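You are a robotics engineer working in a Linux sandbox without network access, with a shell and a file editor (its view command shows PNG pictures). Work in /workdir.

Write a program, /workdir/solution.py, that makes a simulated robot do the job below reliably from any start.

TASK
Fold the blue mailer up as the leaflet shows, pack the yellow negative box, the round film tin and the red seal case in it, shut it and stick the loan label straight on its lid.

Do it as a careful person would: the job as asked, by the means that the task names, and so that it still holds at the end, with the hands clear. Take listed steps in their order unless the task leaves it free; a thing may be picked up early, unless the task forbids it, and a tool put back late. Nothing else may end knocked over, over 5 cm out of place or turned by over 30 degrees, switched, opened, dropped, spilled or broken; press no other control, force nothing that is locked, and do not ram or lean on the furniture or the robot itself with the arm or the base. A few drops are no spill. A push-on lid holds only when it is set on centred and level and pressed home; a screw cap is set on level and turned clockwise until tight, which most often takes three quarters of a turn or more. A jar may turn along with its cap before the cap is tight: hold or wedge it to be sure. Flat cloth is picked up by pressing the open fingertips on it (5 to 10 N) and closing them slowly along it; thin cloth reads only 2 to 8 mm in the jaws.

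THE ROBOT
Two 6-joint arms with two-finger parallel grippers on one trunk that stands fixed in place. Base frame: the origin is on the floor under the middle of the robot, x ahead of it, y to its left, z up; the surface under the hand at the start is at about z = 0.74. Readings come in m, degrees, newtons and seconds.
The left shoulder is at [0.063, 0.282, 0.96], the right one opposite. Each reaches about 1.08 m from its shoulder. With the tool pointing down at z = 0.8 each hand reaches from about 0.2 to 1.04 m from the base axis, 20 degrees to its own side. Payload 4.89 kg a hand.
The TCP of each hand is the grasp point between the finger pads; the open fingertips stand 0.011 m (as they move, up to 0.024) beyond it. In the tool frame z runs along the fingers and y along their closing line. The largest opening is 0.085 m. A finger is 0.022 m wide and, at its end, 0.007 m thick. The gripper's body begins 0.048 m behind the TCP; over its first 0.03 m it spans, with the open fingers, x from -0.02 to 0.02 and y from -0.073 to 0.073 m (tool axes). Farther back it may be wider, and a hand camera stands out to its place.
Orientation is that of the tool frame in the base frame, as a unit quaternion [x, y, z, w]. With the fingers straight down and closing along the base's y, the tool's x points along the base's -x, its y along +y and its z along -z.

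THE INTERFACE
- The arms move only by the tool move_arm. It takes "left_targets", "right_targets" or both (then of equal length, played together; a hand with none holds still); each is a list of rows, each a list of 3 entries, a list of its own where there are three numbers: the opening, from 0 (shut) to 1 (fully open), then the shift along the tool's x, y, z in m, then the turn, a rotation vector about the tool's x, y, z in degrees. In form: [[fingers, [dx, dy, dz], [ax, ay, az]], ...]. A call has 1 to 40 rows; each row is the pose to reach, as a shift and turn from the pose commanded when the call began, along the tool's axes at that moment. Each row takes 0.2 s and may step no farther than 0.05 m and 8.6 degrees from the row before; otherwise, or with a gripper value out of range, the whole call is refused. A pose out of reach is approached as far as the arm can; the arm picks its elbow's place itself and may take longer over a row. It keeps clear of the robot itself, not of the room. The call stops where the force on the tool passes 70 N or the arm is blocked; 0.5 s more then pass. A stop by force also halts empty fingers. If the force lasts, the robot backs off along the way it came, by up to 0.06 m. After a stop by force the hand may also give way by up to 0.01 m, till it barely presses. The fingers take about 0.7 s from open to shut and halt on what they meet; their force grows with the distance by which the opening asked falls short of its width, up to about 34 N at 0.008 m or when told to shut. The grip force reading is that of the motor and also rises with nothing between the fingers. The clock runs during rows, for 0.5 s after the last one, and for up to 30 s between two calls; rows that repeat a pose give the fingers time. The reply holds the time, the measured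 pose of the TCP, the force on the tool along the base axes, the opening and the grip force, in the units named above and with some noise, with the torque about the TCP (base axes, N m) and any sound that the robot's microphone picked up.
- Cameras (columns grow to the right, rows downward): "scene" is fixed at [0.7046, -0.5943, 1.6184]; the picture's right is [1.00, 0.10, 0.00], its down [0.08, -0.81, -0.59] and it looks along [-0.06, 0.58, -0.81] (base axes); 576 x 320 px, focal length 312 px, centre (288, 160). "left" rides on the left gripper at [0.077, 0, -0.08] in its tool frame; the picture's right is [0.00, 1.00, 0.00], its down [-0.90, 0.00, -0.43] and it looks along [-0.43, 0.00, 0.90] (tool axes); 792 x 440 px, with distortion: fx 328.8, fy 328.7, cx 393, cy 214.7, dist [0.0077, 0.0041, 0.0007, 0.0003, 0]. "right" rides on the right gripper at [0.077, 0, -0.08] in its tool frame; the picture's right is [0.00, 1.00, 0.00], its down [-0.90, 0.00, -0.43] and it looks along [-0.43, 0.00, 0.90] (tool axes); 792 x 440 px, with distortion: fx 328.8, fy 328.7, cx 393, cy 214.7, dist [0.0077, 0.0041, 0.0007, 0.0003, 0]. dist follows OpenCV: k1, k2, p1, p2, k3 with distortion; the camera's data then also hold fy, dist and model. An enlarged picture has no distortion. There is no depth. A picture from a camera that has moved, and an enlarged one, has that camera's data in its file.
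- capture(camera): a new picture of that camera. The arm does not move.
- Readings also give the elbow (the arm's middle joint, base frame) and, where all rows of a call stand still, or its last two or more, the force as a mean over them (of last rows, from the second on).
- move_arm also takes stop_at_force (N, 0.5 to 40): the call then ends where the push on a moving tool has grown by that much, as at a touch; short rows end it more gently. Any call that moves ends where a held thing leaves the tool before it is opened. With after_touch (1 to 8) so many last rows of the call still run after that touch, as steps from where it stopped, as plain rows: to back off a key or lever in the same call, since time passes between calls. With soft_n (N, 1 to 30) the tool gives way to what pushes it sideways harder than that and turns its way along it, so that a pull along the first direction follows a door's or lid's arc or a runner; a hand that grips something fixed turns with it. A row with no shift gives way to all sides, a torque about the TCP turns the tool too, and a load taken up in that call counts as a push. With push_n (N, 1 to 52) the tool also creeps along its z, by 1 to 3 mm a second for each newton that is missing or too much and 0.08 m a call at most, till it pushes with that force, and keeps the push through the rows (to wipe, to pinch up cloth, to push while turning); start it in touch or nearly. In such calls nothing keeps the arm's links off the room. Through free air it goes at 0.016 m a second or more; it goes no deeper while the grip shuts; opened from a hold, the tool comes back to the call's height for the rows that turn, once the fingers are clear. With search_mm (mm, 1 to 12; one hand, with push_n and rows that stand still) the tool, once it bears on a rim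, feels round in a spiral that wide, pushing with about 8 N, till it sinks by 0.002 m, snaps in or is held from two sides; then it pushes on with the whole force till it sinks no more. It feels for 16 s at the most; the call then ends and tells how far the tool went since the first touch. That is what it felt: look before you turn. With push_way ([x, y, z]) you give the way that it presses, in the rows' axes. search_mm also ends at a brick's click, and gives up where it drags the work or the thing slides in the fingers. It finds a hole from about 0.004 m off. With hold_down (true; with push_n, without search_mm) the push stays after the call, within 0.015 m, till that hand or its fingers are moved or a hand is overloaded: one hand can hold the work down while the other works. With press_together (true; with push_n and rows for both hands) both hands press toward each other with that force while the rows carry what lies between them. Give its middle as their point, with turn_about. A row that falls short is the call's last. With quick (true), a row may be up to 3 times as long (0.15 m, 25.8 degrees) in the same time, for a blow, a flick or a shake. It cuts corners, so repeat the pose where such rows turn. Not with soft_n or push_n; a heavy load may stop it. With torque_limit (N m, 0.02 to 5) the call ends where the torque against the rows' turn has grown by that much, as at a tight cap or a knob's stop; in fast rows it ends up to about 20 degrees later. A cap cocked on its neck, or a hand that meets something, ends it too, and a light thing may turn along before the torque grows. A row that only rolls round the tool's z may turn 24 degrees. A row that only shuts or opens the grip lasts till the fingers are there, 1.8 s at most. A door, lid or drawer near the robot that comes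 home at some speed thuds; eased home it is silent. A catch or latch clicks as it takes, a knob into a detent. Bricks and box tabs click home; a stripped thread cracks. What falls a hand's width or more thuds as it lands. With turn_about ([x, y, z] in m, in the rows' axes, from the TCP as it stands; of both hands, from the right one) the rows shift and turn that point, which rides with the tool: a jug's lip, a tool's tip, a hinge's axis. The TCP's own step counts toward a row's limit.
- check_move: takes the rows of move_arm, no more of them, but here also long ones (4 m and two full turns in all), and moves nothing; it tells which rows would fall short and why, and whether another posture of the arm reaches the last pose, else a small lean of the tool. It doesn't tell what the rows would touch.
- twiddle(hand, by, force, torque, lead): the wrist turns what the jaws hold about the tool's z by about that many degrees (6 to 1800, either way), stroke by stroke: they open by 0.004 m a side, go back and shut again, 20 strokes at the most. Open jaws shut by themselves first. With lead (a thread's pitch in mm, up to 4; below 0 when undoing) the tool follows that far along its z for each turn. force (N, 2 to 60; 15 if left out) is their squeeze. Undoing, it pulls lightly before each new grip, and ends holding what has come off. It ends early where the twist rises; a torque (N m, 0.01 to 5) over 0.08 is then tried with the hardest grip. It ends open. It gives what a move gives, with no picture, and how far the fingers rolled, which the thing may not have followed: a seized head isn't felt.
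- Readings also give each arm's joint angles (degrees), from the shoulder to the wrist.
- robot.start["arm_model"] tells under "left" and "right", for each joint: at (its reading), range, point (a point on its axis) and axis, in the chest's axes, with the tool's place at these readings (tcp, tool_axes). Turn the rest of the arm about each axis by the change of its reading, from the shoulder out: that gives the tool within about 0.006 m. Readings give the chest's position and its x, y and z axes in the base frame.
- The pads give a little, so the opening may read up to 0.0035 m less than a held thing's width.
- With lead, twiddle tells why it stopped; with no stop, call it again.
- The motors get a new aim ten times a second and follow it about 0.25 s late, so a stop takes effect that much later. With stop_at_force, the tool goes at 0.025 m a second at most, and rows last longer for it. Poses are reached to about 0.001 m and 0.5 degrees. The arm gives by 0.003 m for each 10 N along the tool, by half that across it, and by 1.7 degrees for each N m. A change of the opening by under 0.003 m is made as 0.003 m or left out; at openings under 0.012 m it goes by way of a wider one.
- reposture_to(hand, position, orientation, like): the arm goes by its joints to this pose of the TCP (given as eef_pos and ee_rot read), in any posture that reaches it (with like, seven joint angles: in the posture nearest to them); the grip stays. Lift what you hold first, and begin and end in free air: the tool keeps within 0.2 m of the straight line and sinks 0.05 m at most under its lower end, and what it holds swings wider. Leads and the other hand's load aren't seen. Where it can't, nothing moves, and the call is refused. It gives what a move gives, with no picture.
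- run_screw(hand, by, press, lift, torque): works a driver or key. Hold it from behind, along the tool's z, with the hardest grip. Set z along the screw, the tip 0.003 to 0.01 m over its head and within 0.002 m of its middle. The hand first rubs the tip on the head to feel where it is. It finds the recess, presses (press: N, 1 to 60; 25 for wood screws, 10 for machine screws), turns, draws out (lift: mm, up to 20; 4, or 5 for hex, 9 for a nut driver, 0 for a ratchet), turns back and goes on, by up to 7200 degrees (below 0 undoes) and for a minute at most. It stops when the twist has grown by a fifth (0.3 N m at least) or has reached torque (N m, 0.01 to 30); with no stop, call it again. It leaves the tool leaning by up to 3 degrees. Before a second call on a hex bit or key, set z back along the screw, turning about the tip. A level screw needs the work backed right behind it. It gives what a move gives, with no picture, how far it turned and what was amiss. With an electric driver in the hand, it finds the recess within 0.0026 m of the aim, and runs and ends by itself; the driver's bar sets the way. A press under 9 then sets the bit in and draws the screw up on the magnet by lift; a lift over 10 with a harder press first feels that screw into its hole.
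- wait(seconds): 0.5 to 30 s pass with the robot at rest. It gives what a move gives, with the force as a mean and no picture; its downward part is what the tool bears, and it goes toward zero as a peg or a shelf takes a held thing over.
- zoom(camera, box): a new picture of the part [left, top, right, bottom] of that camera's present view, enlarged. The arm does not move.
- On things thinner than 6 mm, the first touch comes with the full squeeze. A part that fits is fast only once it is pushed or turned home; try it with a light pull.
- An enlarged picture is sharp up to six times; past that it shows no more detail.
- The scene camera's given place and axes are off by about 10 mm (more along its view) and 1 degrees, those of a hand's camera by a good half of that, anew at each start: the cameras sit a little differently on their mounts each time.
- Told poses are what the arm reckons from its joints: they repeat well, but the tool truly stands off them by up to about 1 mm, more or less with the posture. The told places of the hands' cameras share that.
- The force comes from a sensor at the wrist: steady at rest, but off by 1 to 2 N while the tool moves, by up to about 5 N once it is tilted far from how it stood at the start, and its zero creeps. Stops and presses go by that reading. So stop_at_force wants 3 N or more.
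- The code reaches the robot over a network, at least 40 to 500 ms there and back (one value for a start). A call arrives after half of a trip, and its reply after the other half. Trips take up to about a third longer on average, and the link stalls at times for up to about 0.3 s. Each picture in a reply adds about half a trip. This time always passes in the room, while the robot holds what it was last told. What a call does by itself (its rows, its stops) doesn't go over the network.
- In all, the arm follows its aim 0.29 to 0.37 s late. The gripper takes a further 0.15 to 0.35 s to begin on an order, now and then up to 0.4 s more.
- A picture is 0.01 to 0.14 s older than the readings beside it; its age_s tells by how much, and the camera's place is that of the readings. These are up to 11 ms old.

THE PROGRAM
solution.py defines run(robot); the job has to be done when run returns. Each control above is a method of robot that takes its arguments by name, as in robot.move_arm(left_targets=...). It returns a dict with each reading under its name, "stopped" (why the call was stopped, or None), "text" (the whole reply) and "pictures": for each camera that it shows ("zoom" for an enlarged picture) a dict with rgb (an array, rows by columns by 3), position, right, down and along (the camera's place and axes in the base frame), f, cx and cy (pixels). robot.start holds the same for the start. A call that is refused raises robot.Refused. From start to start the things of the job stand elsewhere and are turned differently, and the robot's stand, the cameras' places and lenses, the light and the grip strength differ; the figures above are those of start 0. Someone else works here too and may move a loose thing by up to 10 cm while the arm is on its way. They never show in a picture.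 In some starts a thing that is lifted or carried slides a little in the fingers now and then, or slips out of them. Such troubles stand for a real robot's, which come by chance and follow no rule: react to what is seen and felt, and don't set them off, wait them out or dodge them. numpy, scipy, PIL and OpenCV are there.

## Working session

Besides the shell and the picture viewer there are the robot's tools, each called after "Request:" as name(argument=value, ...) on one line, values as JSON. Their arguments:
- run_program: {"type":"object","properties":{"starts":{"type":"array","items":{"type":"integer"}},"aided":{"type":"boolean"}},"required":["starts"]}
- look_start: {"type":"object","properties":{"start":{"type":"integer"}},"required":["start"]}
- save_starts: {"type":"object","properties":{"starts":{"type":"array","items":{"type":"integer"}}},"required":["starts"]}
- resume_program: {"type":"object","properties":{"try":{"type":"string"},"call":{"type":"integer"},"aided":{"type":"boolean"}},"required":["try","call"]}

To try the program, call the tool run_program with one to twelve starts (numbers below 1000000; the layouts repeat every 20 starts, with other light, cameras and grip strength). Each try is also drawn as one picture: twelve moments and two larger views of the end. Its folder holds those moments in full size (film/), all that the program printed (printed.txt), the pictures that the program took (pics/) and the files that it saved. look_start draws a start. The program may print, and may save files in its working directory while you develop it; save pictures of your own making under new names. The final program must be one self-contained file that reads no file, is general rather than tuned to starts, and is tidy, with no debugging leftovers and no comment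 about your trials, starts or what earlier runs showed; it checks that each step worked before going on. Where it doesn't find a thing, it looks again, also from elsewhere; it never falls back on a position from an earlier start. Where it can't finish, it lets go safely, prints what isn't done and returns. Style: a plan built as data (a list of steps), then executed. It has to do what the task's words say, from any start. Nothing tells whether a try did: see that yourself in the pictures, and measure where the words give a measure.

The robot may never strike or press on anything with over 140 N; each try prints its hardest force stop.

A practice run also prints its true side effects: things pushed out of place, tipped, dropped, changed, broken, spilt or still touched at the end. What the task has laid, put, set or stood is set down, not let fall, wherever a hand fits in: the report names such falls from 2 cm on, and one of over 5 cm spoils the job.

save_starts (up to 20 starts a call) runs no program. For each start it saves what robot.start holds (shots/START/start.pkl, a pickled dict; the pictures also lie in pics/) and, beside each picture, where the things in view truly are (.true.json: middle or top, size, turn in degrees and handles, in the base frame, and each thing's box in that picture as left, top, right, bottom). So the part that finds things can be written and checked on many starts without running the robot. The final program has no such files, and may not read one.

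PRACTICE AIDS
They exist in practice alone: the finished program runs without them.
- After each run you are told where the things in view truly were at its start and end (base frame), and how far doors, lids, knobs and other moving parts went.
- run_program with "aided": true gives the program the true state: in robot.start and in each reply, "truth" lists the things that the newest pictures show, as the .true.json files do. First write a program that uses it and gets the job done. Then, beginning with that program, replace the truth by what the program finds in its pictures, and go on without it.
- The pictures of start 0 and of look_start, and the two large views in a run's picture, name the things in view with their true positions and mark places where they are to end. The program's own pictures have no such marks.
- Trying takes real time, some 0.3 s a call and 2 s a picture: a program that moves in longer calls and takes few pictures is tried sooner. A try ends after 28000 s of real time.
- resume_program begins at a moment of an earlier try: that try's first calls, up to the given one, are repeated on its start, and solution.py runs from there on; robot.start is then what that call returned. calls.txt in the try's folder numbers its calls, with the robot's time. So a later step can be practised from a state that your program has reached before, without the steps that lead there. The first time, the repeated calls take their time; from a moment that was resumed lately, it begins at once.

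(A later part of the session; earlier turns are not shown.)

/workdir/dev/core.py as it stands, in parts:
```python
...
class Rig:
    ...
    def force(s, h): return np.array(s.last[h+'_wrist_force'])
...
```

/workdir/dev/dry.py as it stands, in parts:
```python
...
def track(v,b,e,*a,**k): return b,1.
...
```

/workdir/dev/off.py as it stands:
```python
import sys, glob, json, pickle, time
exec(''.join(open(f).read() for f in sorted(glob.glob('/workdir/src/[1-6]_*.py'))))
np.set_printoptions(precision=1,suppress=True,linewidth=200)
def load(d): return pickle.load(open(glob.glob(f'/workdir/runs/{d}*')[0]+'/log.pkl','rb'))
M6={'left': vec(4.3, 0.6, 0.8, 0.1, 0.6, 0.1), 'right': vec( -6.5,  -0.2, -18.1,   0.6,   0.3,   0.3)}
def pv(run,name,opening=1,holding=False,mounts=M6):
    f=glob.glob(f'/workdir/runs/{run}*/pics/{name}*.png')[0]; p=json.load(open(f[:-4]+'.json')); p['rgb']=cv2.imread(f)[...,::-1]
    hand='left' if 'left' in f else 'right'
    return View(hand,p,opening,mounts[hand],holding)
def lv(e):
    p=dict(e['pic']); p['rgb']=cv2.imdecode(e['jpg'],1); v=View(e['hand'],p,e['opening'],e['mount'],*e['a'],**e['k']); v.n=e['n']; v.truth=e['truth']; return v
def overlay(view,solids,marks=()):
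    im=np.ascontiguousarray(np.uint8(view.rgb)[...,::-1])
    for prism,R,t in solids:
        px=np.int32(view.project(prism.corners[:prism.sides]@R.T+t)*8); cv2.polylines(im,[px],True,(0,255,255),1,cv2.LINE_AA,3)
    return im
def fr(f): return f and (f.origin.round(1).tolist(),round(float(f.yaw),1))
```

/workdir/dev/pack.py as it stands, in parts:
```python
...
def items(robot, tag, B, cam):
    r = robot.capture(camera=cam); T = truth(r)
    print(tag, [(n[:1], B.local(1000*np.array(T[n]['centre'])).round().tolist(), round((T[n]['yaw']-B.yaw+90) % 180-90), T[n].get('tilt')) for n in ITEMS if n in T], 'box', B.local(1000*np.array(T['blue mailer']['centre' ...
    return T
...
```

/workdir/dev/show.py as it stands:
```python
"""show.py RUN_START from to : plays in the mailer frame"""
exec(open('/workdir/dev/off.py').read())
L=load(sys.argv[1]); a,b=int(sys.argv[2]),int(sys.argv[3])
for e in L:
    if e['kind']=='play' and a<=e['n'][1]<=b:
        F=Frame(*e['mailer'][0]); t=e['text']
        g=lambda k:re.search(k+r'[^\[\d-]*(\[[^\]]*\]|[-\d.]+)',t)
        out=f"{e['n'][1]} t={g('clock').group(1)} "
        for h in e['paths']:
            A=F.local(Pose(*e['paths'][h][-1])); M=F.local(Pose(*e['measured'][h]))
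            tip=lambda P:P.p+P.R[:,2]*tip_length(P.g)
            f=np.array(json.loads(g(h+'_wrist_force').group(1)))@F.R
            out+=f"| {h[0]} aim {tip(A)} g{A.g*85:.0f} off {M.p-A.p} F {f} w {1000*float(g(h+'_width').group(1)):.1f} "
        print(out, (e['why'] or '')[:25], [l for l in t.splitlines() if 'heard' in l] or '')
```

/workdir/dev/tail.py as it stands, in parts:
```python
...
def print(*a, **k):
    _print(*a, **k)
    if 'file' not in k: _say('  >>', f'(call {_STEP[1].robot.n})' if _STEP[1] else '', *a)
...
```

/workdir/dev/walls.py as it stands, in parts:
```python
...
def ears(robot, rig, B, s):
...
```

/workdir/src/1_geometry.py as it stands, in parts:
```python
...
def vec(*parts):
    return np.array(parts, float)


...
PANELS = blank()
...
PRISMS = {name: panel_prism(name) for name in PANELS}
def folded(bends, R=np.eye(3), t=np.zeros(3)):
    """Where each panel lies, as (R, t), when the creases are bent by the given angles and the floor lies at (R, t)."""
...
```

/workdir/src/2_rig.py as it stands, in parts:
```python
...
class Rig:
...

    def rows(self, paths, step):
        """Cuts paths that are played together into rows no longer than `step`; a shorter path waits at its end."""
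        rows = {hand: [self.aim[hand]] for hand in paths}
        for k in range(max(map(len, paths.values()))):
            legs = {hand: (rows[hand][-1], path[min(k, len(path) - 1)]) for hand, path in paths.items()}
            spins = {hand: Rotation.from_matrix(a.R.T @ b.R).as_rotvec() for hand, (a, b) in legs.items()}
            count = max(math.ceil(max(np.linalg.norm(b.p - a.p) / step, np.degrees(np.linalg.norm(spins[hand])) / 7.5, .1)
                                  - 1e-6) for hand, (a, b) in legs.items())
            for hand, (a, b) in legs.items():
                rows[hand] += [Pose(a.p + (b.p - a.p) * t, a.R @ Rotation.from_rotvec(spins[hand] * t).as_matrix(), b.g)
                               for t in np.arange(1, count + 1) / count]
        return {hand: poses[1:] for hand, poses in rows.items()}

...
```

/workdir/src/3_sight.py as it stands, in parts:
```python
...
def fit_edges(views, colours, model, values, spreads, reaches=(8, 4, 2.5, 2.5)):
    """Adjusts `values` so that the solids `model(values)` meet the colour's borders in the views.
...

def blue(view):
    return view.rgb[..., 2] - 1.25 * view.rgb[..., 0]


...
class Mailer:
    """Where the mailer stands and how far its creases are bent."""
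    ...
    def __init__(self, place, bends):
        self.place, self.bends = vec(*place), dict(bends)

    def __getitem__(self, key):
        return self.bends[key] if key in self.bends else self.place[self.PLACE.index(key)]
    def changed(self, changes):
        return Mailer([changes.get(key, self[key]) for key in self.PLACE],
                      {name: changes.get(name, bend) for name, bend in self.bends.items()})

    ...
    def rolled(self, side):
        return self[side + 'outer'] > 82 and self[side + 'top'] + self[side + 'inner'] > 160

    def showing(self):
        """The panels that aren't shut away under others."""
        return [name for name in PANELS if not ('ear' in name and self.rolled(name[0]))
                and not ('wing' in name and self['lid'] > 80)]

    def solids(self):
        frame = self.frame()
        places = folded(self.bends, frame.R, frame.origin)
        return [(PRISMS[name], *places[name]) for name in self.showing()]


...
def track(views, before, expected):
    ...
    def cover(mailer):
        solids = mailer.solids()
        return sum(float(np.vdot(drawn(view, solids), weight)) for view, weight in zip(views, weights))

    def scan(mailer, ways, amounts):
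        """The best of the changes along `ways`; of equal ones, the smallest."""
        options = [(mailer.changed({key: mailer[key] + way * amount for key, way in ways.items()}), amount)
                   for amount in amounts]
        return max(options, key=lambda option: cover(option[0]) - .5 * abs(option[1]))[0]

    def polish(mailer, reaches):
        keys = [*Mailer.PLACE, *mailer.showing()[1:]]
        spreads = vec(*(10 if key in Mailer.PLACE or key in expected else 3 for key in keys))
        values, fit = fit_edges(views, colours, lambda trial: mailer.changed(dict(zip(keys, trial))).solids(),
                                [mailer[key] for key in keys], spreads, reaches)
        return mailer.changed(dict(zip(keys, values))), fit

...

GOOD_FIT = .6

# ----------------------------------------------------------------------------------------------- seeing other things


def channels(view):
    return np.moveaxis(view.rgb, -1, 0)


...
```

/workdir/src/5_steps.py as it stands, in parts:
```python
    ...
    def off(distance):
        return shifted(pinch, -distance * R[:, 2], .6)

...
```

View /workdir/view/a.png

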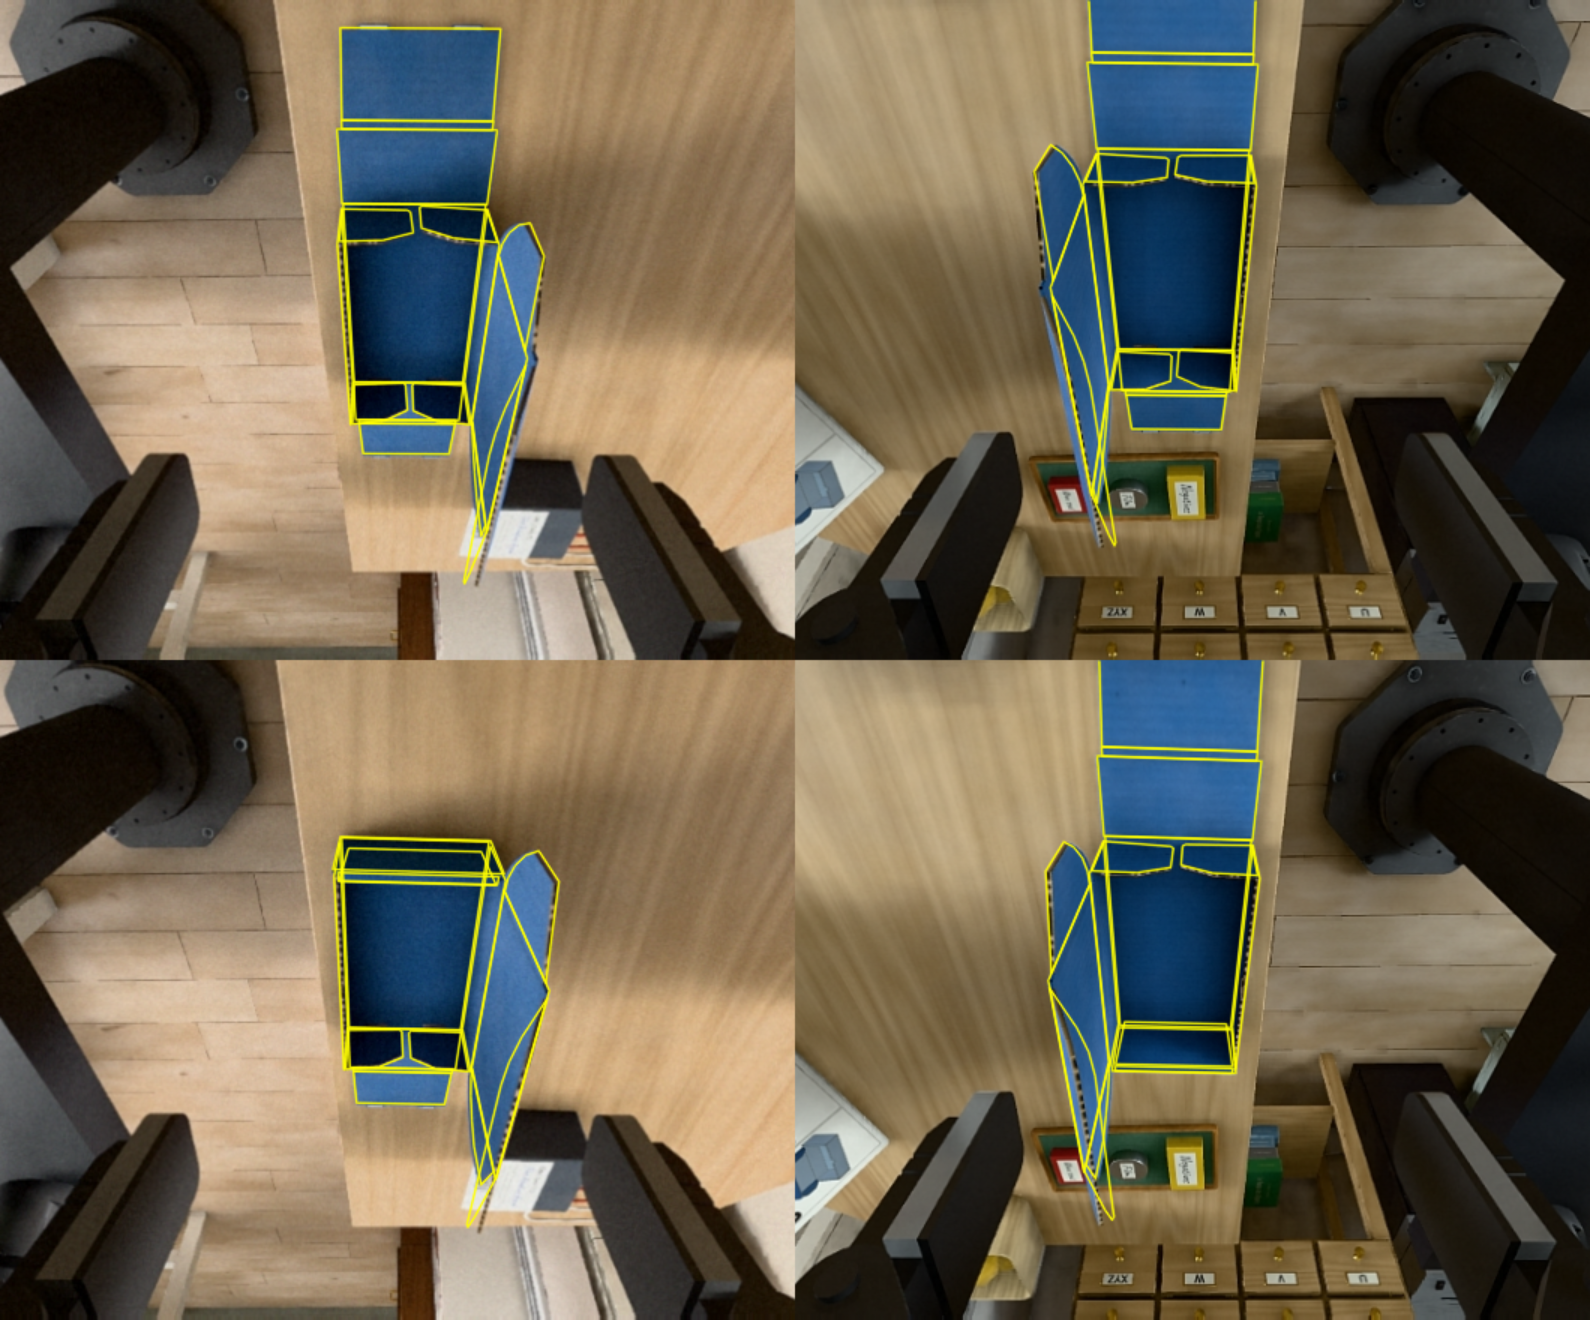

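```bash
cd /workdir; cat > /tmp/a.py <<'E'
exec(open('/workdir/dev/off.py').read())
for r in ('048_start100','048_start103','048_start109','048_start114','047_start12','047_start15','047_start6'):
    L=load(r); print(r)
    for t in L:
        if t['kind']=='track' and 'x' in t['expected']:
            b=t['before'][0]; g=vec(*[t['expected'][k] for k in Mailer.PLACE])
            print('  ',t['ns'],'want',g-b,'got',t['got'][0]-b,'front/back',[round(t[q][1][k]) for k in('front','back') for q in ('before','got')])
E
python3 /tmp/a.py; python3 dev/show.py 048_start100 173 184 | cut -c1-260; python3 dev/show.py 048_start114 60 120 | cut -c1-200
```

```text
048_start100
   [27, 28] want [-95.4  14.4  21.7] got [-88.5  13.8  15.7] front/back [0, 1, 0, 0]
   [90, 91] want [15.4  7.2 14.2] got [7.  3.5 3.7] front/back [92, 89, 87, 80]
   [101, 102] want [ 8.4  3.7 10.5] got [0.2 0.3 0.1] front/back [89, 89, 80, 80]
   [112, 113] want [ 8.2  3.4 10.3] got [0.1 0.1 0.1] front/back [89, 89, 80, 80]
   [123, 124] want [ 8.1  3.3 10.2] got [0.3 0.3 0.2] front/back [89, 89, 80, 80]
   [183, 184] want [ -2.4 -22.    1. ] got [ -2.1 -21.1   0. ] front/back [92, 92, 91, 90]
048_start103
   [27, 28] want [43.8  2.2 22.9] got [31.8 -1.2  9.5] front/back [1, 1, 0, 0]
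   [90, 91] want [76.4 16.9 -0.2] got [80.1 15.7 -1.3] front/back [92, 92, 88, 83]
   [150, 151] want [-63.2 -23.4  -2.5] got [-58.4 -22.2  -2.5] front/back [92, 86, 92, 90]
048_start109
   [27, 28] want [-39.2  15.1  45.2] got [-1.5 -0.4  1.1] front/back [0, 0, 0, 0]
   [38, 39] want [-37.7  15.6  44.2] got [-0.2  0.2  0.8] front/back [0, 0, 0, 0]
   [49, 50] want [-37.5  15.3  43.4] got [-1.2  0.1  1. ] front/back [0, 0, 0, 0]
   [60, 61] want [-36.3  15.2  42.3] got [-0.7 -0.3  0.9] front/back [0, 0, 0, 0]
   [100, 101] want [21.  20.6 38.5] got [18.9 11.4 14.4] front/back [0, 1, 88, 76]
   [111, 112] want [ 2.1  9.3 24.1] got [0.6 0.5 0.9] front/back [1, 1, 76, 78]
   [122, 123] want [ 1.6  8.8 23.2] got [0.5 0.8 0.8] front/back [1, 1, 78, 78]
   [133, 134] want [ 1.   8.  22.4] got [0.5 0.3 0.5] front/back [1, 1, 78, 79]
   [167, 168] want [-1.1  8.  20.9] got [0.6 0.3 0.4] front/back [2, 2, 79, 79]
   [178, 179] want [-1.7  7.7 20.5] got [0.5 0.2 0.4] front/back [2, 2, 79, 79]
   [189, 190] want [-2.2  7.5 20.2] got [0.3 0.1 0.2] front/back [2, 2, 79, 79]
   [200, 201] want [-2.6  7.4 19.9] got [0.2 0.2 0.2] front/back [2, 2, 79, 79]
   [234, 235] want [ 2.4 18.  18.6] got [-0.1 11.3  7.9] front/back [93, 82, 79, 79]
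   [245, 246] want [ 2.5  6.7 10.7] got [-0.2 -0.2  0.1] front/back [82, 82, 79, 79]
   [256, 257] want [ 2.7  6.9 10.6] got [0.4 0.5 0.2] front/back [82, 82, 79, 79]
   [267, 268] want [ 2.2  6.4 10.5] got [-0.   0.2  0.2] front/back [82, 82, 79, 79]
048_start114
   [27, 28] want [-15.4 -59.   47.4] got [ -9.2 -50.6  23.2] front/back [0, 0, 0, 0]
   [38, 39] want [-6.2  1.6 24.2] got [ 1.6 -0.6  0.7] front/back [0, 1, 0, 0]
   [49, 50] want [-7.7  2.2 23.5] got [ 1.2 -0.6  0.7] front/back [1, 1, 0, 0]
   [60, 61] want [-8.9 -2.1 22.8] got [ 1.9 -1.4  0.7] front/back [1, 1, 0, 0]
   [100, 101] want [21.5  0.7 23.1] got [16.6 -3.   8.8] front/back [2, 2, 89, 80]
174 t=424.8 | l aim [-33.   80.   96.8] g0 off [ 0.2 -0.4  0.3] F [-0.7  1.3  0.9] w 0.0 | r aim [-33.  -80.   96.8] g0 off [-0.4  0.   0.2] F [-0.3 -0.   1.6] w 0.0   
176 t=427.8 | l aim [-8.  55.  12.8] g0 off [-0.6  0.5  0.2] F [-0.   0.7  0.8] w 0.0 | r aim [ -8.  -55.   12.8] g0 off [0.7 0.3 0.6] F [-0.5  0.3  1.6] w 0.0   
177 t=429.5 | l aim [-8.5 55.5 -1.1] g0 off [0.1 0.1 7.9] F [-0.5  0.9  1.7] w 0.0  stopped in row 5 (left ha 
178 t=431.1 | r aim [ -7.3 -54.7  -0.7] g0 off [0.4 0.1 7.7] F [-0.5  0.4  2.7] w 0.0  stopped in row 5 (right h 
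179 t=432.2 | l aim [-8.  55.   2.8] g0 off [-0.5  0.6  3.7] F [-2.6  1.5 10.1] w 0.0 | r aim [ -8. -55.   3.] g0 off [0.8 0.3 3.7] F [ 1.2  2.6 10.3] w 0.0   
180 t=434.7 | l aim [-11.3  30.6   2.8] g0 off [0.4 1.2 4. ] F [ 0.3  5.5 10.1] w 0.0 | r aim [ -9.2 -79.4   3. ] g0 off [-0.7  1.5  3.6] F [-0.6  3.6 10.7] w 0.0   
181 t=436.8 | l aim [-36.8  55.1  96.8] g0 off [-0.3 -0.4  0.5] F [-0.4  0.8  0.8] w 0.0 | r aim [ -33.7 -104.9   97. ] g0 off [-1.  -0.5 -0.5] F [-0.6  0.5  1.4] w 0.0   
182 t=439.1 | l aim [-20.  175.9 335.2] g85 off [ 0.1  0.  -0.3] F [-0.5  0.5  0.5] w 85.2 | r aim [ -20.  -175.9  335.2] g85 off [-0.2  0.6  0.4] F [-0.1 -0.1  0.6] w 85.2   
62 t=130.7 | l aim [-65.   25.   96.4] g0 off [ 0.4 -0.4  0.8] F [0.  0.4 0.2] w 0.0   
64 t=133.7 | l aim [-40.   -0.   12.4] g0 off [-0.1  0.4 -0.5] F [-0.1  0.8  0.2] w 0.0   
65 t=135.9 | l aim [-40.1   0.4  -6.1] g0 off [-0.1  0.1 12.1] F [0.7 0.5 1.7] w 0.0  stopped in row 6 (left ha 
66 t=138.6 | l aim [-40.2   0.4   6. ] g0 off [ 0.  -0.1 -1.9] F [-6.8  2.  28.5] w 0.0   
67 t=143.7 | r aim [265.6 -40.    9. ] g85 off [-0.9 -0.3 -0.1] F [-0.7  0.2 -0.1] w 85.1   
68 t=145.8 | r aim [264.7 -40.3  -3.2] g85 off [0.3 0.3 6.2] F [-0.7 -0.2  0.4] w 85.1  stopped in row 6 (right h 
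69 t=147.3 | r aim [265.6 -40.    3.5] g85 off [-0.5 -0.  -0.4] F [-0.4  0.   0.3] w 85.1   
70 t=150.4 | r aim [247.6 -40.    3.5] g85 off [10.8  0.3 -0.4] F [ 2.  -0.4  0.7] w 85.1  stopped in row 11 (right  
71 t=155.5 | r aim [241.4 -39.7  34.3] g85 off [ 3.9 -1.4  2.9] F [10.3 -3.1  2.2] w 85.5   
72 t=157.9 | r aim [266.4 -39.7   3.6] g85 off [-0.2 -0.7 -0. ] F [-0.7 -0.7  0.9] w 85.1   
73 t=160.9 | r aim [244.2 -40.4   3.6] g85 off [11.   0.7  0.7] F [-0.6 -0.3 -0.9] w 85.1  stopped in row 11 (right  
74 t=165.6 | r aim [202.7 -39.7  33.8] g85 off [ 2.  -0.6  0.7] F [5.9 0.9 1.8] w 85.5   
75 t=168.3 | r aim [237.  -40.   27.5] g17 off [0.  0.  0.4] F [1.8 1.1 1.1] w 16.7   
76 t=170.7 | r aim [244.  -40.   27.5] g0 off [-0.4 -0.1 -0.6] F [0.8 0.9 1.2] w 2.7   
77 t=179.5 | r aim [-28.7 -40.  189.4] g0 off [-0.4  1.6 -0.8] F [ 2.4 10.5 -0.1] w 3.0   
78 t=183.1 | r aim [166.2 -40.  177. ] g0 off [ 0.  -1.8  0.1] F [ 1.5 -3.5  3.1] w 3.0   
79 t=185.0 | r aim [166.2 -40.  177. ] g59 off [-0.  -0.6 -1.1] F [-0.2  0.5 -0.6] w 59.7   
80 t=187.9 | r aim [215. -40. 230.] g0 off [-0.5 -0.6 -0.7] F [-0.8  0.3 -0.2] w 0.0   
81 t=191.0 | r aim [235. -50. 150.] g0 off [0.5 0.2 0. ] F [ 0.  -0.1  0.9] w 0.0   
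83 t=206.6 | r aim [ 11.5 -55.   16.2] g0 off [6.6 0.3 6.6] F [15.3 -2.9 12.3] w 0.0   
85 t=218.9 | r aim [ 130. -100.   80.] g0 off [-0.2  0.  -0.1] F [-0.7  0.1 -1.3] w 0.0   
86 t=222.7 | r aim [  20. -240.  200.] g0 off [ 0.3 -0.1  0. ] F [-0.5  0.1  0.1] w 0.0   
87 t=225.6 | l aim [-65.   25.   96.4] g0 off [ 2.1  0.7 -0.2] F [-0.2  0.4 -1.1] w 0.0   
88 t=230.6 | l aim [-41.6 172.1 335.2] g85 off [ 0.6  0.3 -0.1] F [-1.   0.1 -1.2] w 85.1 | r aim [   1.9 -177.   335.2] g85 off [ 0.4 -0.2 -0.4] F [-0.7 -0.1 -0.6] w 85.1   
91 t=237.8 | l aim [-33.   80.   96.8] g0 off [-0.1 -0.3 -0.7] F [-0.9  0.8 -0.3] w 0.0 | r aim [-33.  -80.   96.8] g0 off [0.1 1.  0.4] F [ 0.1  0.7 -0.7] w 0.0   
93 t=240.9 | l aim [-8.  55.  12.8] g0 off [ 0.5 -0.1  0.4] F [-1.2  1.  -0.6] w 0.0 | r aim [ -8.  -55.   12.8] g0 off [ 0.5 -0.8  0.5] F [ 0.1  0.4 -0.6] w 0.0   
94 t=243.1 | l aim [-7.5 54.8 -0.8] g0 off [0.2 0.1 7.8] F [-0.6  0.7  0.6] w 0.0  stopped in row 6 (left ha 
95 t=245.2 | r aim [ -7.5 -55.8  -0.8] g0 off [0.  0.2 7.6] F [0.2 0.5 0. ] w 0.0  stopped in row 6 (right h 
96 t=246.9 | l aim [-8.  55.   2.9] g0 off [ 0.5 -0.   3.8] F [-0.4  1.1  7.5] w 0.0 | r aim [ -8.  -55.    2.8] g0 off [ 0.4 -0.5  3.7] F [-0.8 -3.   9. ] w 0.0   
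97 t=249.9 | l aim [-9.4 56.3  2.9] g0 off [1.1 1.3 4.2] F [0.5 1.9 6.6] w 0.0 | r aim [ 37.8 -43.1   2.8] g0 off [-1.5 -0.5  3.6] F [-5.7 -2.2  8.9] w 0.0   
98 t=252.4 | l aim [-42.7  68.1  96.9] g0 off [-0.1  0.2  0.1] F [-0.4  0.7 -1.5] w 0.0 | r aim [ 26.  -76.4  96.8] g0 off [ 0.4 -0.3  0. ] F [-0.2 -0.2 -2.2] w 0.0   
99 t=255.2 | l aim [-44.6 171.3 335.2] g85 off [-0.1 -0.5  0.3] F [-0.3 -0.1 -0.7] w 85.1 | r aim [   5.  -177.   335.2] g85 off [-0.2  0.  -0.4] F [-0.5  0.6 -1.1] w 85.1   
102 t=261.5 | l aim [ 2.  15.  97.9] g0 off [-1.6  0.5 -0.5] F [-0.6  0.7 -0.7] w 0.0   
104 t=264.6 | l aim [ 27.  -10.   13.9] g0 off [ 0.1 -0.1  0.1] F [-0.8  1.  -0.4] w 0.0   
105 t=266.9 | l aim [ 27.1 -10.1  -4.1] g0 off [-0.2 -0.1 11.6] F [-0.3  0.8  1.2] w 0.0  stopped in row 7 (left ha 
106 t=269.7 | l aim [ 26.9 -10.3   7.6] g0 off [-0.2  0.3 -1.6] F [-7.   1.7 29.5] w 0.0   
107 t=275.2 | r aim [-100. -110.  110.] g0 off [ 0.5 -0.4  0.6] F [-0.2 -0.7 -0.4] w 0.0   
108 t=277.7 | r aim [-52. -80.   9.] g0 off [0.4 0.  0.3] F [-0.2 -0.  -0.5] w 0.0   
109 t=279.7 | r aim [-51.6 -79.9  -2.7] g0 off [0.5 0.  5.7] F [-0.4 -0.2  0.4] w 0.0  stopped in row 6 (right h 
110 t=282.3 | r aim [-143.3  -32.     6. ] g0 off [-0.9 -0.5 -0.4] F [0. 0. 0.] w 0.0   
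111 t=284.0 | r aim [-143.3  -32.     0.5] g0 off [-0.6 -0.5  0. ] F [-0.1 -0.1 -0.2] w 0.0   
112 t=287.3 | r aim [-125.3  -32.     0.5] g0 off [-10.5  -0.5   0.4] F [-0.5 -0.2 -0.1] w 0.0  stopped in row 12 (right  
113 t=292.6 | r aim [-114.2  -32.5   33.8] g0 off [ 0.6  0.1 -0.5] F [-0.7 -0.2 -0.4] w 0.0   
114 t=295.0 | r aim [-143.8  -32.5    1.4] g0 off [-0.2 -0.1 -0.4] F [-0.7 -0.3  0.9] w 0.0   
115 t=298.5 | r aim [-122.   -32.6    1. ] g0 off [-8.2  0.1 -0.3] F [-0.4 -0.6  0. ] w 0.0  stopped in row 12 (right  
116 t=302.6 | r aim [-93.4 -32.5  48.5] g0 off [0.5 0.4 0.1] F [-0.3 -0.3  0. ] w 0.0   
117 t=308.5 | r aim [-12.4 -75.   17.5] g0 off [0.9 0.7 0.3] F [0.4 1.1 0.1] w 0.0   
119 t=317.6 | r aim [-93.1 -75.   44.8] g0 off [0.2 0.  0.2] F [ 0.7  1.  -0.4] w 0.0   
120 t=320.7 | r aim [ -40. -210.  160.] g0 off [0.4 0.4 0.9] F [-0.3  0.1 -0.4] w 0.0   Traceback (most recent call last):
  File "/tmp/a.py", line 3, in <module>
    L=load(r); print(r)
  File "<string>", line 4, in load
FileNotFoundError: [Errno 2] No such file or directory: '/workdir/runs/047_start12/log.pkl'
```

```bash
cd /workdir; python3 - <<'E'
import re
def sub(f, a, b, n=1):
    s=open(f).read(); assert s.count(a)>=1, (f,a); assert n!=1 or s.count(a)==1,(f,a,s.count(a)); open(f,'w').write(s.replace(a,b))
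def between(f, a, b, new):
    s=open(f).read(); i=s.index(a); j=s.index(b,i); open(f,'w').write(s[:i]+new+s[j:])
R,S,J,T,P=[f'src/{n}.py' for n in ('2_rig','3_sight','4_job','5_steps','6_plan')]
sub(R,'''    def rows(self, paths, step):''','''    def force(self, hand):
        return vec(*self.reply[hand + '_wrist_force'])

    def rows(self, paths, step):''')
# ---- sight
sub(S,'''        self.place, self.bends = vec(*place), dict(bends)
''','''        self.place, self.bends = vec(*place), dict(bends)
        self.bends.update({side + part: 90. for side in 'LR' if self.rolled(side) for part in ('top', 'inner')})
''')
sub(S,'''        return self[side + 'outer'] > 82 and self[side + 'top'] + self[side + 'inner'] > 160
''','''        """An outer wall only stays upright when the inner one is rolled over the ears."""
        return self[side + 'outer'] > 82
''')
sub(S,'''    def solids(self):
        frame = self.frame()
        places = folded(self.bends, frame.R, frame.origin)
        return [(PRISMS[name], *places[name]) for name in self.showing()]''','''    def solids(self, names=None):
        frame = self.frame()
        places = folded(self.bends, frame.R, frame.origin)
        return [(PRISMS[name], *places[name]) for name in names or self.showing()]''')
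between(S,'    def polish(mailer, reaches):','# ----------------------------------------------------------------------------------------------- seeing other','''    def polish(mailer):
        names = mailer.showing()
        keys = [*Mailer.PLACE, *names[1:]]
        spreads = vec(*(10 if key in Mailer.PLACE or key in expected else 3 for key in keys))
        values, fit = fit_edges(views, colours, lambda trial: mailer.changed(dict(zip(keys, trial))).solids(names),
                                [mailer[key] for key in keys], spreads, (6, 3, 2.5))
        return mailer.changed(dict(zip(keys, values))), fit

    def bend(mailer, names, stride):
        """Scans those creases, each alone and against the next one on, over their whole range or only nearby."""
        for name in [name for name in PANELS if name in names]:
            whole = np.r_[0, np.arange(-60, 125, 6) - mailer[name]]
            mailer = scan(mailer, {name: 1}, whole if stride == 6 else stride * np.arange(-4, 5))
            for child, panel in PANELS.items():
                if child in names and panel.parent == name and panel.outward == PANELS[name].outward:
                    mailer = scan(mailer, {name: 1, child: -1}, stride * np.arange(-4, 5))
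        return mailer

    def settle(mailer, strides, loose):
        for stride in strides:
            for key in Mailer.PLACE:
                mailer = scan(mailer, {key: .5 if key == 'yaw' else 1}, stride * np.arange(-3, 4))
        return polish(bend(bend(mailer, loose, 6), {*loose, 'back', 'lid', 'flap'}, 1.5))

    guess = max(before.changed(expected), before, key=cover)
    mailer, fit = settle(guess, (4, 2), expected)
    if fit < .82:
        mailer, fit = max((mailer, fit), settle(mailer, (2,), {'back', 'lid', 'flap', *expected}), key=lambda result: result[1])
    if fit < GOOD_FIT:
        afar = (settle(start, (30, 20, 12, 8, 4, 2), expected) for start in (before.changed(expected), before))
        mailer, fit = max((mailer, fit), *afar, key=lambda result: cover(result[0]))
    return mailer, fit


''')
sub(S,'''def blue(view):''','''GOOD_FIT = .6


def blue(view):''')
sub(S,'''
def channels(view):''','''def channels(view):''')
E
cat > dev/t_track.py <<'E'
"""re-runs the tracker over logged runs, chained"""
exec(open('/workdir/dev/off.py').read())
for r in sys.argv[1:]:
    L=load(r); print('==',r)
    V={e['n']:e for e in L if e['kind']=='view'}; m=None
    for t in L:
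        if t['kind']!='track': continue
        m=m or Mailer(*t['before']); t0=time.process_time()
        m,fit=track([lv(V[n]) for n in t['ns']],m,t['expected'])
        print(t['ns'],f"fit {fit:.2f} (was {t['fit']:.2f}) {time.process_time()-t0:.1f}s",{k:(round(m[k]),round(v)) for k,v in t['true'].items() if (k in m.bends or k in m.PLACE) and (k in m.showing() or k in m.PLACE) and abs(m[k]-v)>(2 if k in m.PLACE else 3.5)},[round(m[k]) for k in('front','back','lid')])
E
ls runs/04*/log.pkl; for r in 048_start100 048_start103 048_start109 048_start114; do OMP_NUM_THREADS=1 python3 dev/t_track.py $r > /tmp/t_$r.txt 2>&1 & done; wait; cat /tmp/t_048*
```

```text
runs/042_start19/log.pkl
runs/043_start6/log.pkl
runs/044_start6/log.pkl
runs/045_start6/log.pkl
runs/048_start100/log.pkl
runs/048_start103/log.pkl
runs/048_start109/log.pkl
runs/048_start114/log.pkl
== 048_start100
[16, 17] fit 0.87 (was 0.87) 1.2s {} [0, 0, 0]
[27, 28] fit 0.84 (was 0.84) 1.2s {} [1, 0, 0]
[56, 57] fit 0.89 (was 0.89) 2.2s {} [1, 89, -19]
[79, 80] fit 0.98 (was 0.98) 2.2s {} [92, 87, -19]
[90, 91] fit 0.98 (was 0.97) 1.6s {} [89, 80, -20]
[101, 102] fit 0.97 (was 0.97) 1.5s {} [89, 80, -20]
[112, 113] fit 0.97 (was 0.96) 1.4s {} [89, 80, -20]
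[123, 124] fit 0.97 (was 0.97) 1.5s {} [89, 80, -20]
[140, 141] fit 0.97 (was 0.97) 2.7s {} [81, 80, -20]
[157, 158] fit 0.96 (was 0.96) 2.7s {} [79, 76, -20]
[172, 173] fit 0.94 (was 0.94) 2.4s {} [92, 91, 0]
[183, 184] fit 0.92 (was 0.71) 1.6s {} [92, 89, 0]
[218, 219] fit 0.97 (was 0.74) 3.1s {} [91, 88, -1]
[253, 254] fit 0.96 (was 0.64) 2.7s {'Rtop': (90, 70), 'Rinner': (90, 108)} [91, 88, -1]
[275, 276] fit 0.94 (was 0.63) 2.8s {'Rtop': (90, 80), 'Rinner': (90, 99)} [91, 89, -1]
[304, 305] fit 0.95 (was 0.66) 2.5s {'Rtop': (90, 94), 'Rinner': (90, 86)} [90, 89, -1]
[333, 334] fit 0.96 (was 0.63) 2.5s {'Rtop': (90, 94), 'Rinner': (90, 86)} [90, 89, -1]
== 048_start103
[16, 17] fit 0.83 (was 0.83) 1.2s {} [1, 0, 0]
[27, 28] fit 0.82 (was 0.82) 2.9s {} [1, 0, 0]
[56, 57] fit 0.85 (was 0.85) 3.0s {} [2, 89, -20]
[79, 80] fit 0.96 (was 0.96) 2.5s {} [92, 88, -20]
[90, 91] fit 0.97 (was 0.97) 1.6s {} [92, 83, -19]
[107, 108] fit 0.97 (was 0.97) 2.6s {} [81, 80, -19]
[124, 125] fit 0.94 (was 0.94) 2.8s {} [82, 76, -20]
[139, 140] fit 0.92 (was 0.91) 2.6s {} [92, 93, 1]
[150, 151] fit 0.91 (was 0.92) 1.6s {} [86, 89, 1]
[185, 186] fit 0.11 (was 0.09) 14.8s {'front': (-66, 87), 'Lfront ear': (93, 88), 'Linner': (-6, 77), 'Louter': (8, 52), 'Ltop': (7, 38), 'Rfront ear': (90, 71), 'x': (524, 445), 'y': (192, 152), 'yaw': (-3, -30)} [-66, -59, 0]
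== 048_start109
[16, 17] fit 0.84 (was 0.84) 1.2s {} [0, 0, 0]
[27, 28] fit 0.86 (was 0.86) 1.1s {} [0, 0, 0]
[38, 39] fit 0.86 (was 0.86) 1.2s {} [0, 0, 0]
[49, 50] fit 0.85 (was 0.85) 1.3s {} [0, 0, 0]
[60, 61] fit 0.86 (was 0.86) 1.6s {} [0, 0, 0]
[89, 90] fit 0.88 (was 0.88) 3.2s {} [0, 88, -18]
[100, 101] fit 0.89 (was 0.83) 8.9s {} [1, 75, -21]
[111, 112] fit 0.88 (was 0.89) 1.6s {} [1, 78, -22]
[122, 123] fit 0.88 (was 0.89) 1.6s {} [1, 78, -22]
[133, 134] fit 0.90 (was 0.90) 1.7s {} [1, 79, -21]
[156, 157] fit 0.91 (was 0.91) 2.7s {} [2, 79, -21]
[167, 168] fit 0.92 (was 0.92) 1.6s {} [2, 79, -21]
[178, 179] fit 0.91 (was 0.91) 1.3s {} [2, 79, -21]
[189, 190] fit 0.91 (was 0.91) 1.3s {} [2, 79, -21]
[200, 201] fit 0.89 (was 0.89) 1.4s {} [2, 79, -21]
[223, 224] fit 0.95 (was 0.95) 2.3s {} [93, 79, -21]
[234, 235] fit 0.93 (was 0.93) 1.4s {} [82, 79, -20]
[245, 246] fit 0.94 (was 0.94) 1.5s {} [82, 79, -21]
[256, 257] fit 0.93 (was 0.93) 1.2s {} [82, 79, -21]
[267, 268] fit 0.94 (was 0.94) 1.3s {} [82, 79, -21]
[284, 285] fit 0.91 (was 0.91) 2.7s {} [81, 79, -21]
[301, 302] fit 0.88 (was 0.87) 2.5s {} [80, 76, -20]
[316, 317] fit 0.89 (was 0.90) 2.2s {} [92, 92, 2]
[353, 354] fit 0.90 (was 0.89) 2.8s {} [91, 88, -1]
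[382, 383] fit 0.91 (was 0.90) 1.9s {'Linner': (90, 86)} [91, 88, -1]
[411, 412] fit 0.86 (was 0.86) 2.4s {'Ltop': (90, 94), 'Linner': (90, 86)} [91, 88, -1]
[440, 441] fit 0.89 (was 0.88) 2.3s {'Ltop': (90, 94), 'Linner': (90, 86)} [91, 88, -1]
== 048_start114
[16, 17] fit 0.83 (was 0.83) 1.2s {} [0, 0, 0]
[27, 28] fit 0.87 (was 0.87) 7.3s {} [0, 0, 0]
[38, 39] fit 0.87 (was 0.87) 1.3s {} [1, 0, 0]
[49, 50] fit 0.87 (was 0.87) 1.6s {} [1, 0, 0]
[60, 61] fit 0.88 (was 0.88) 1.5s {} [1, 0, 1]
[89, 90] fit 0.90 (was 0.90) 3.2s {} [2, 89, -19]
[100, 101] fit 0.87 (was 0.85) 2.0s {} [1, 80, -22]
[123, 124] fit 0.91 (was 0.91) 2.6s {} [2, 80, -22]
[146, 147] fit 0.90 (was 0.90) 2.7s {} [2, 80, -21]
[169, 170] fit 0.96 (was 0.96) 2.6s {} [94, 80, -21]
[186, 187] fit 0.95 (was 0.95) 2.8s {} [82, 80, -21]
[203, 204] fit 0.95 (was 0.95) 2.4s {} [81, 76, -21]
[218, 219] fit 0.91 (was 0.91) 2.0s {} [92, 92, 0]
[253, 254] fit 0.08 (was 0.10) 12.9s {'Linner': (92, 78), 'Ltop': (87, 36), 'Louter': (63, 53), 'Lback ear': (91, 86), 'Rfront ear': (93, 60), 'back': (-56, 85), 'x': (541, 498), 'y': (14, 35), 'yaw': (-45, -39)} [93, -56, 9]
[256, 257] fit 0.08 (was 0.09) 12.1s {'Rfront ear': (92, 60), 'front': (99, 92), 'Louter': (61, 53), 'Ltop': (46, 36), 'Linner': (57, 78), 'Rtop': (-8, 1), 'Router': (-10, -1), 'Rinner': (-6, 1), 'x': (521, 498), 'yaw': (-49, -39)} [99, -57, 72]
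```

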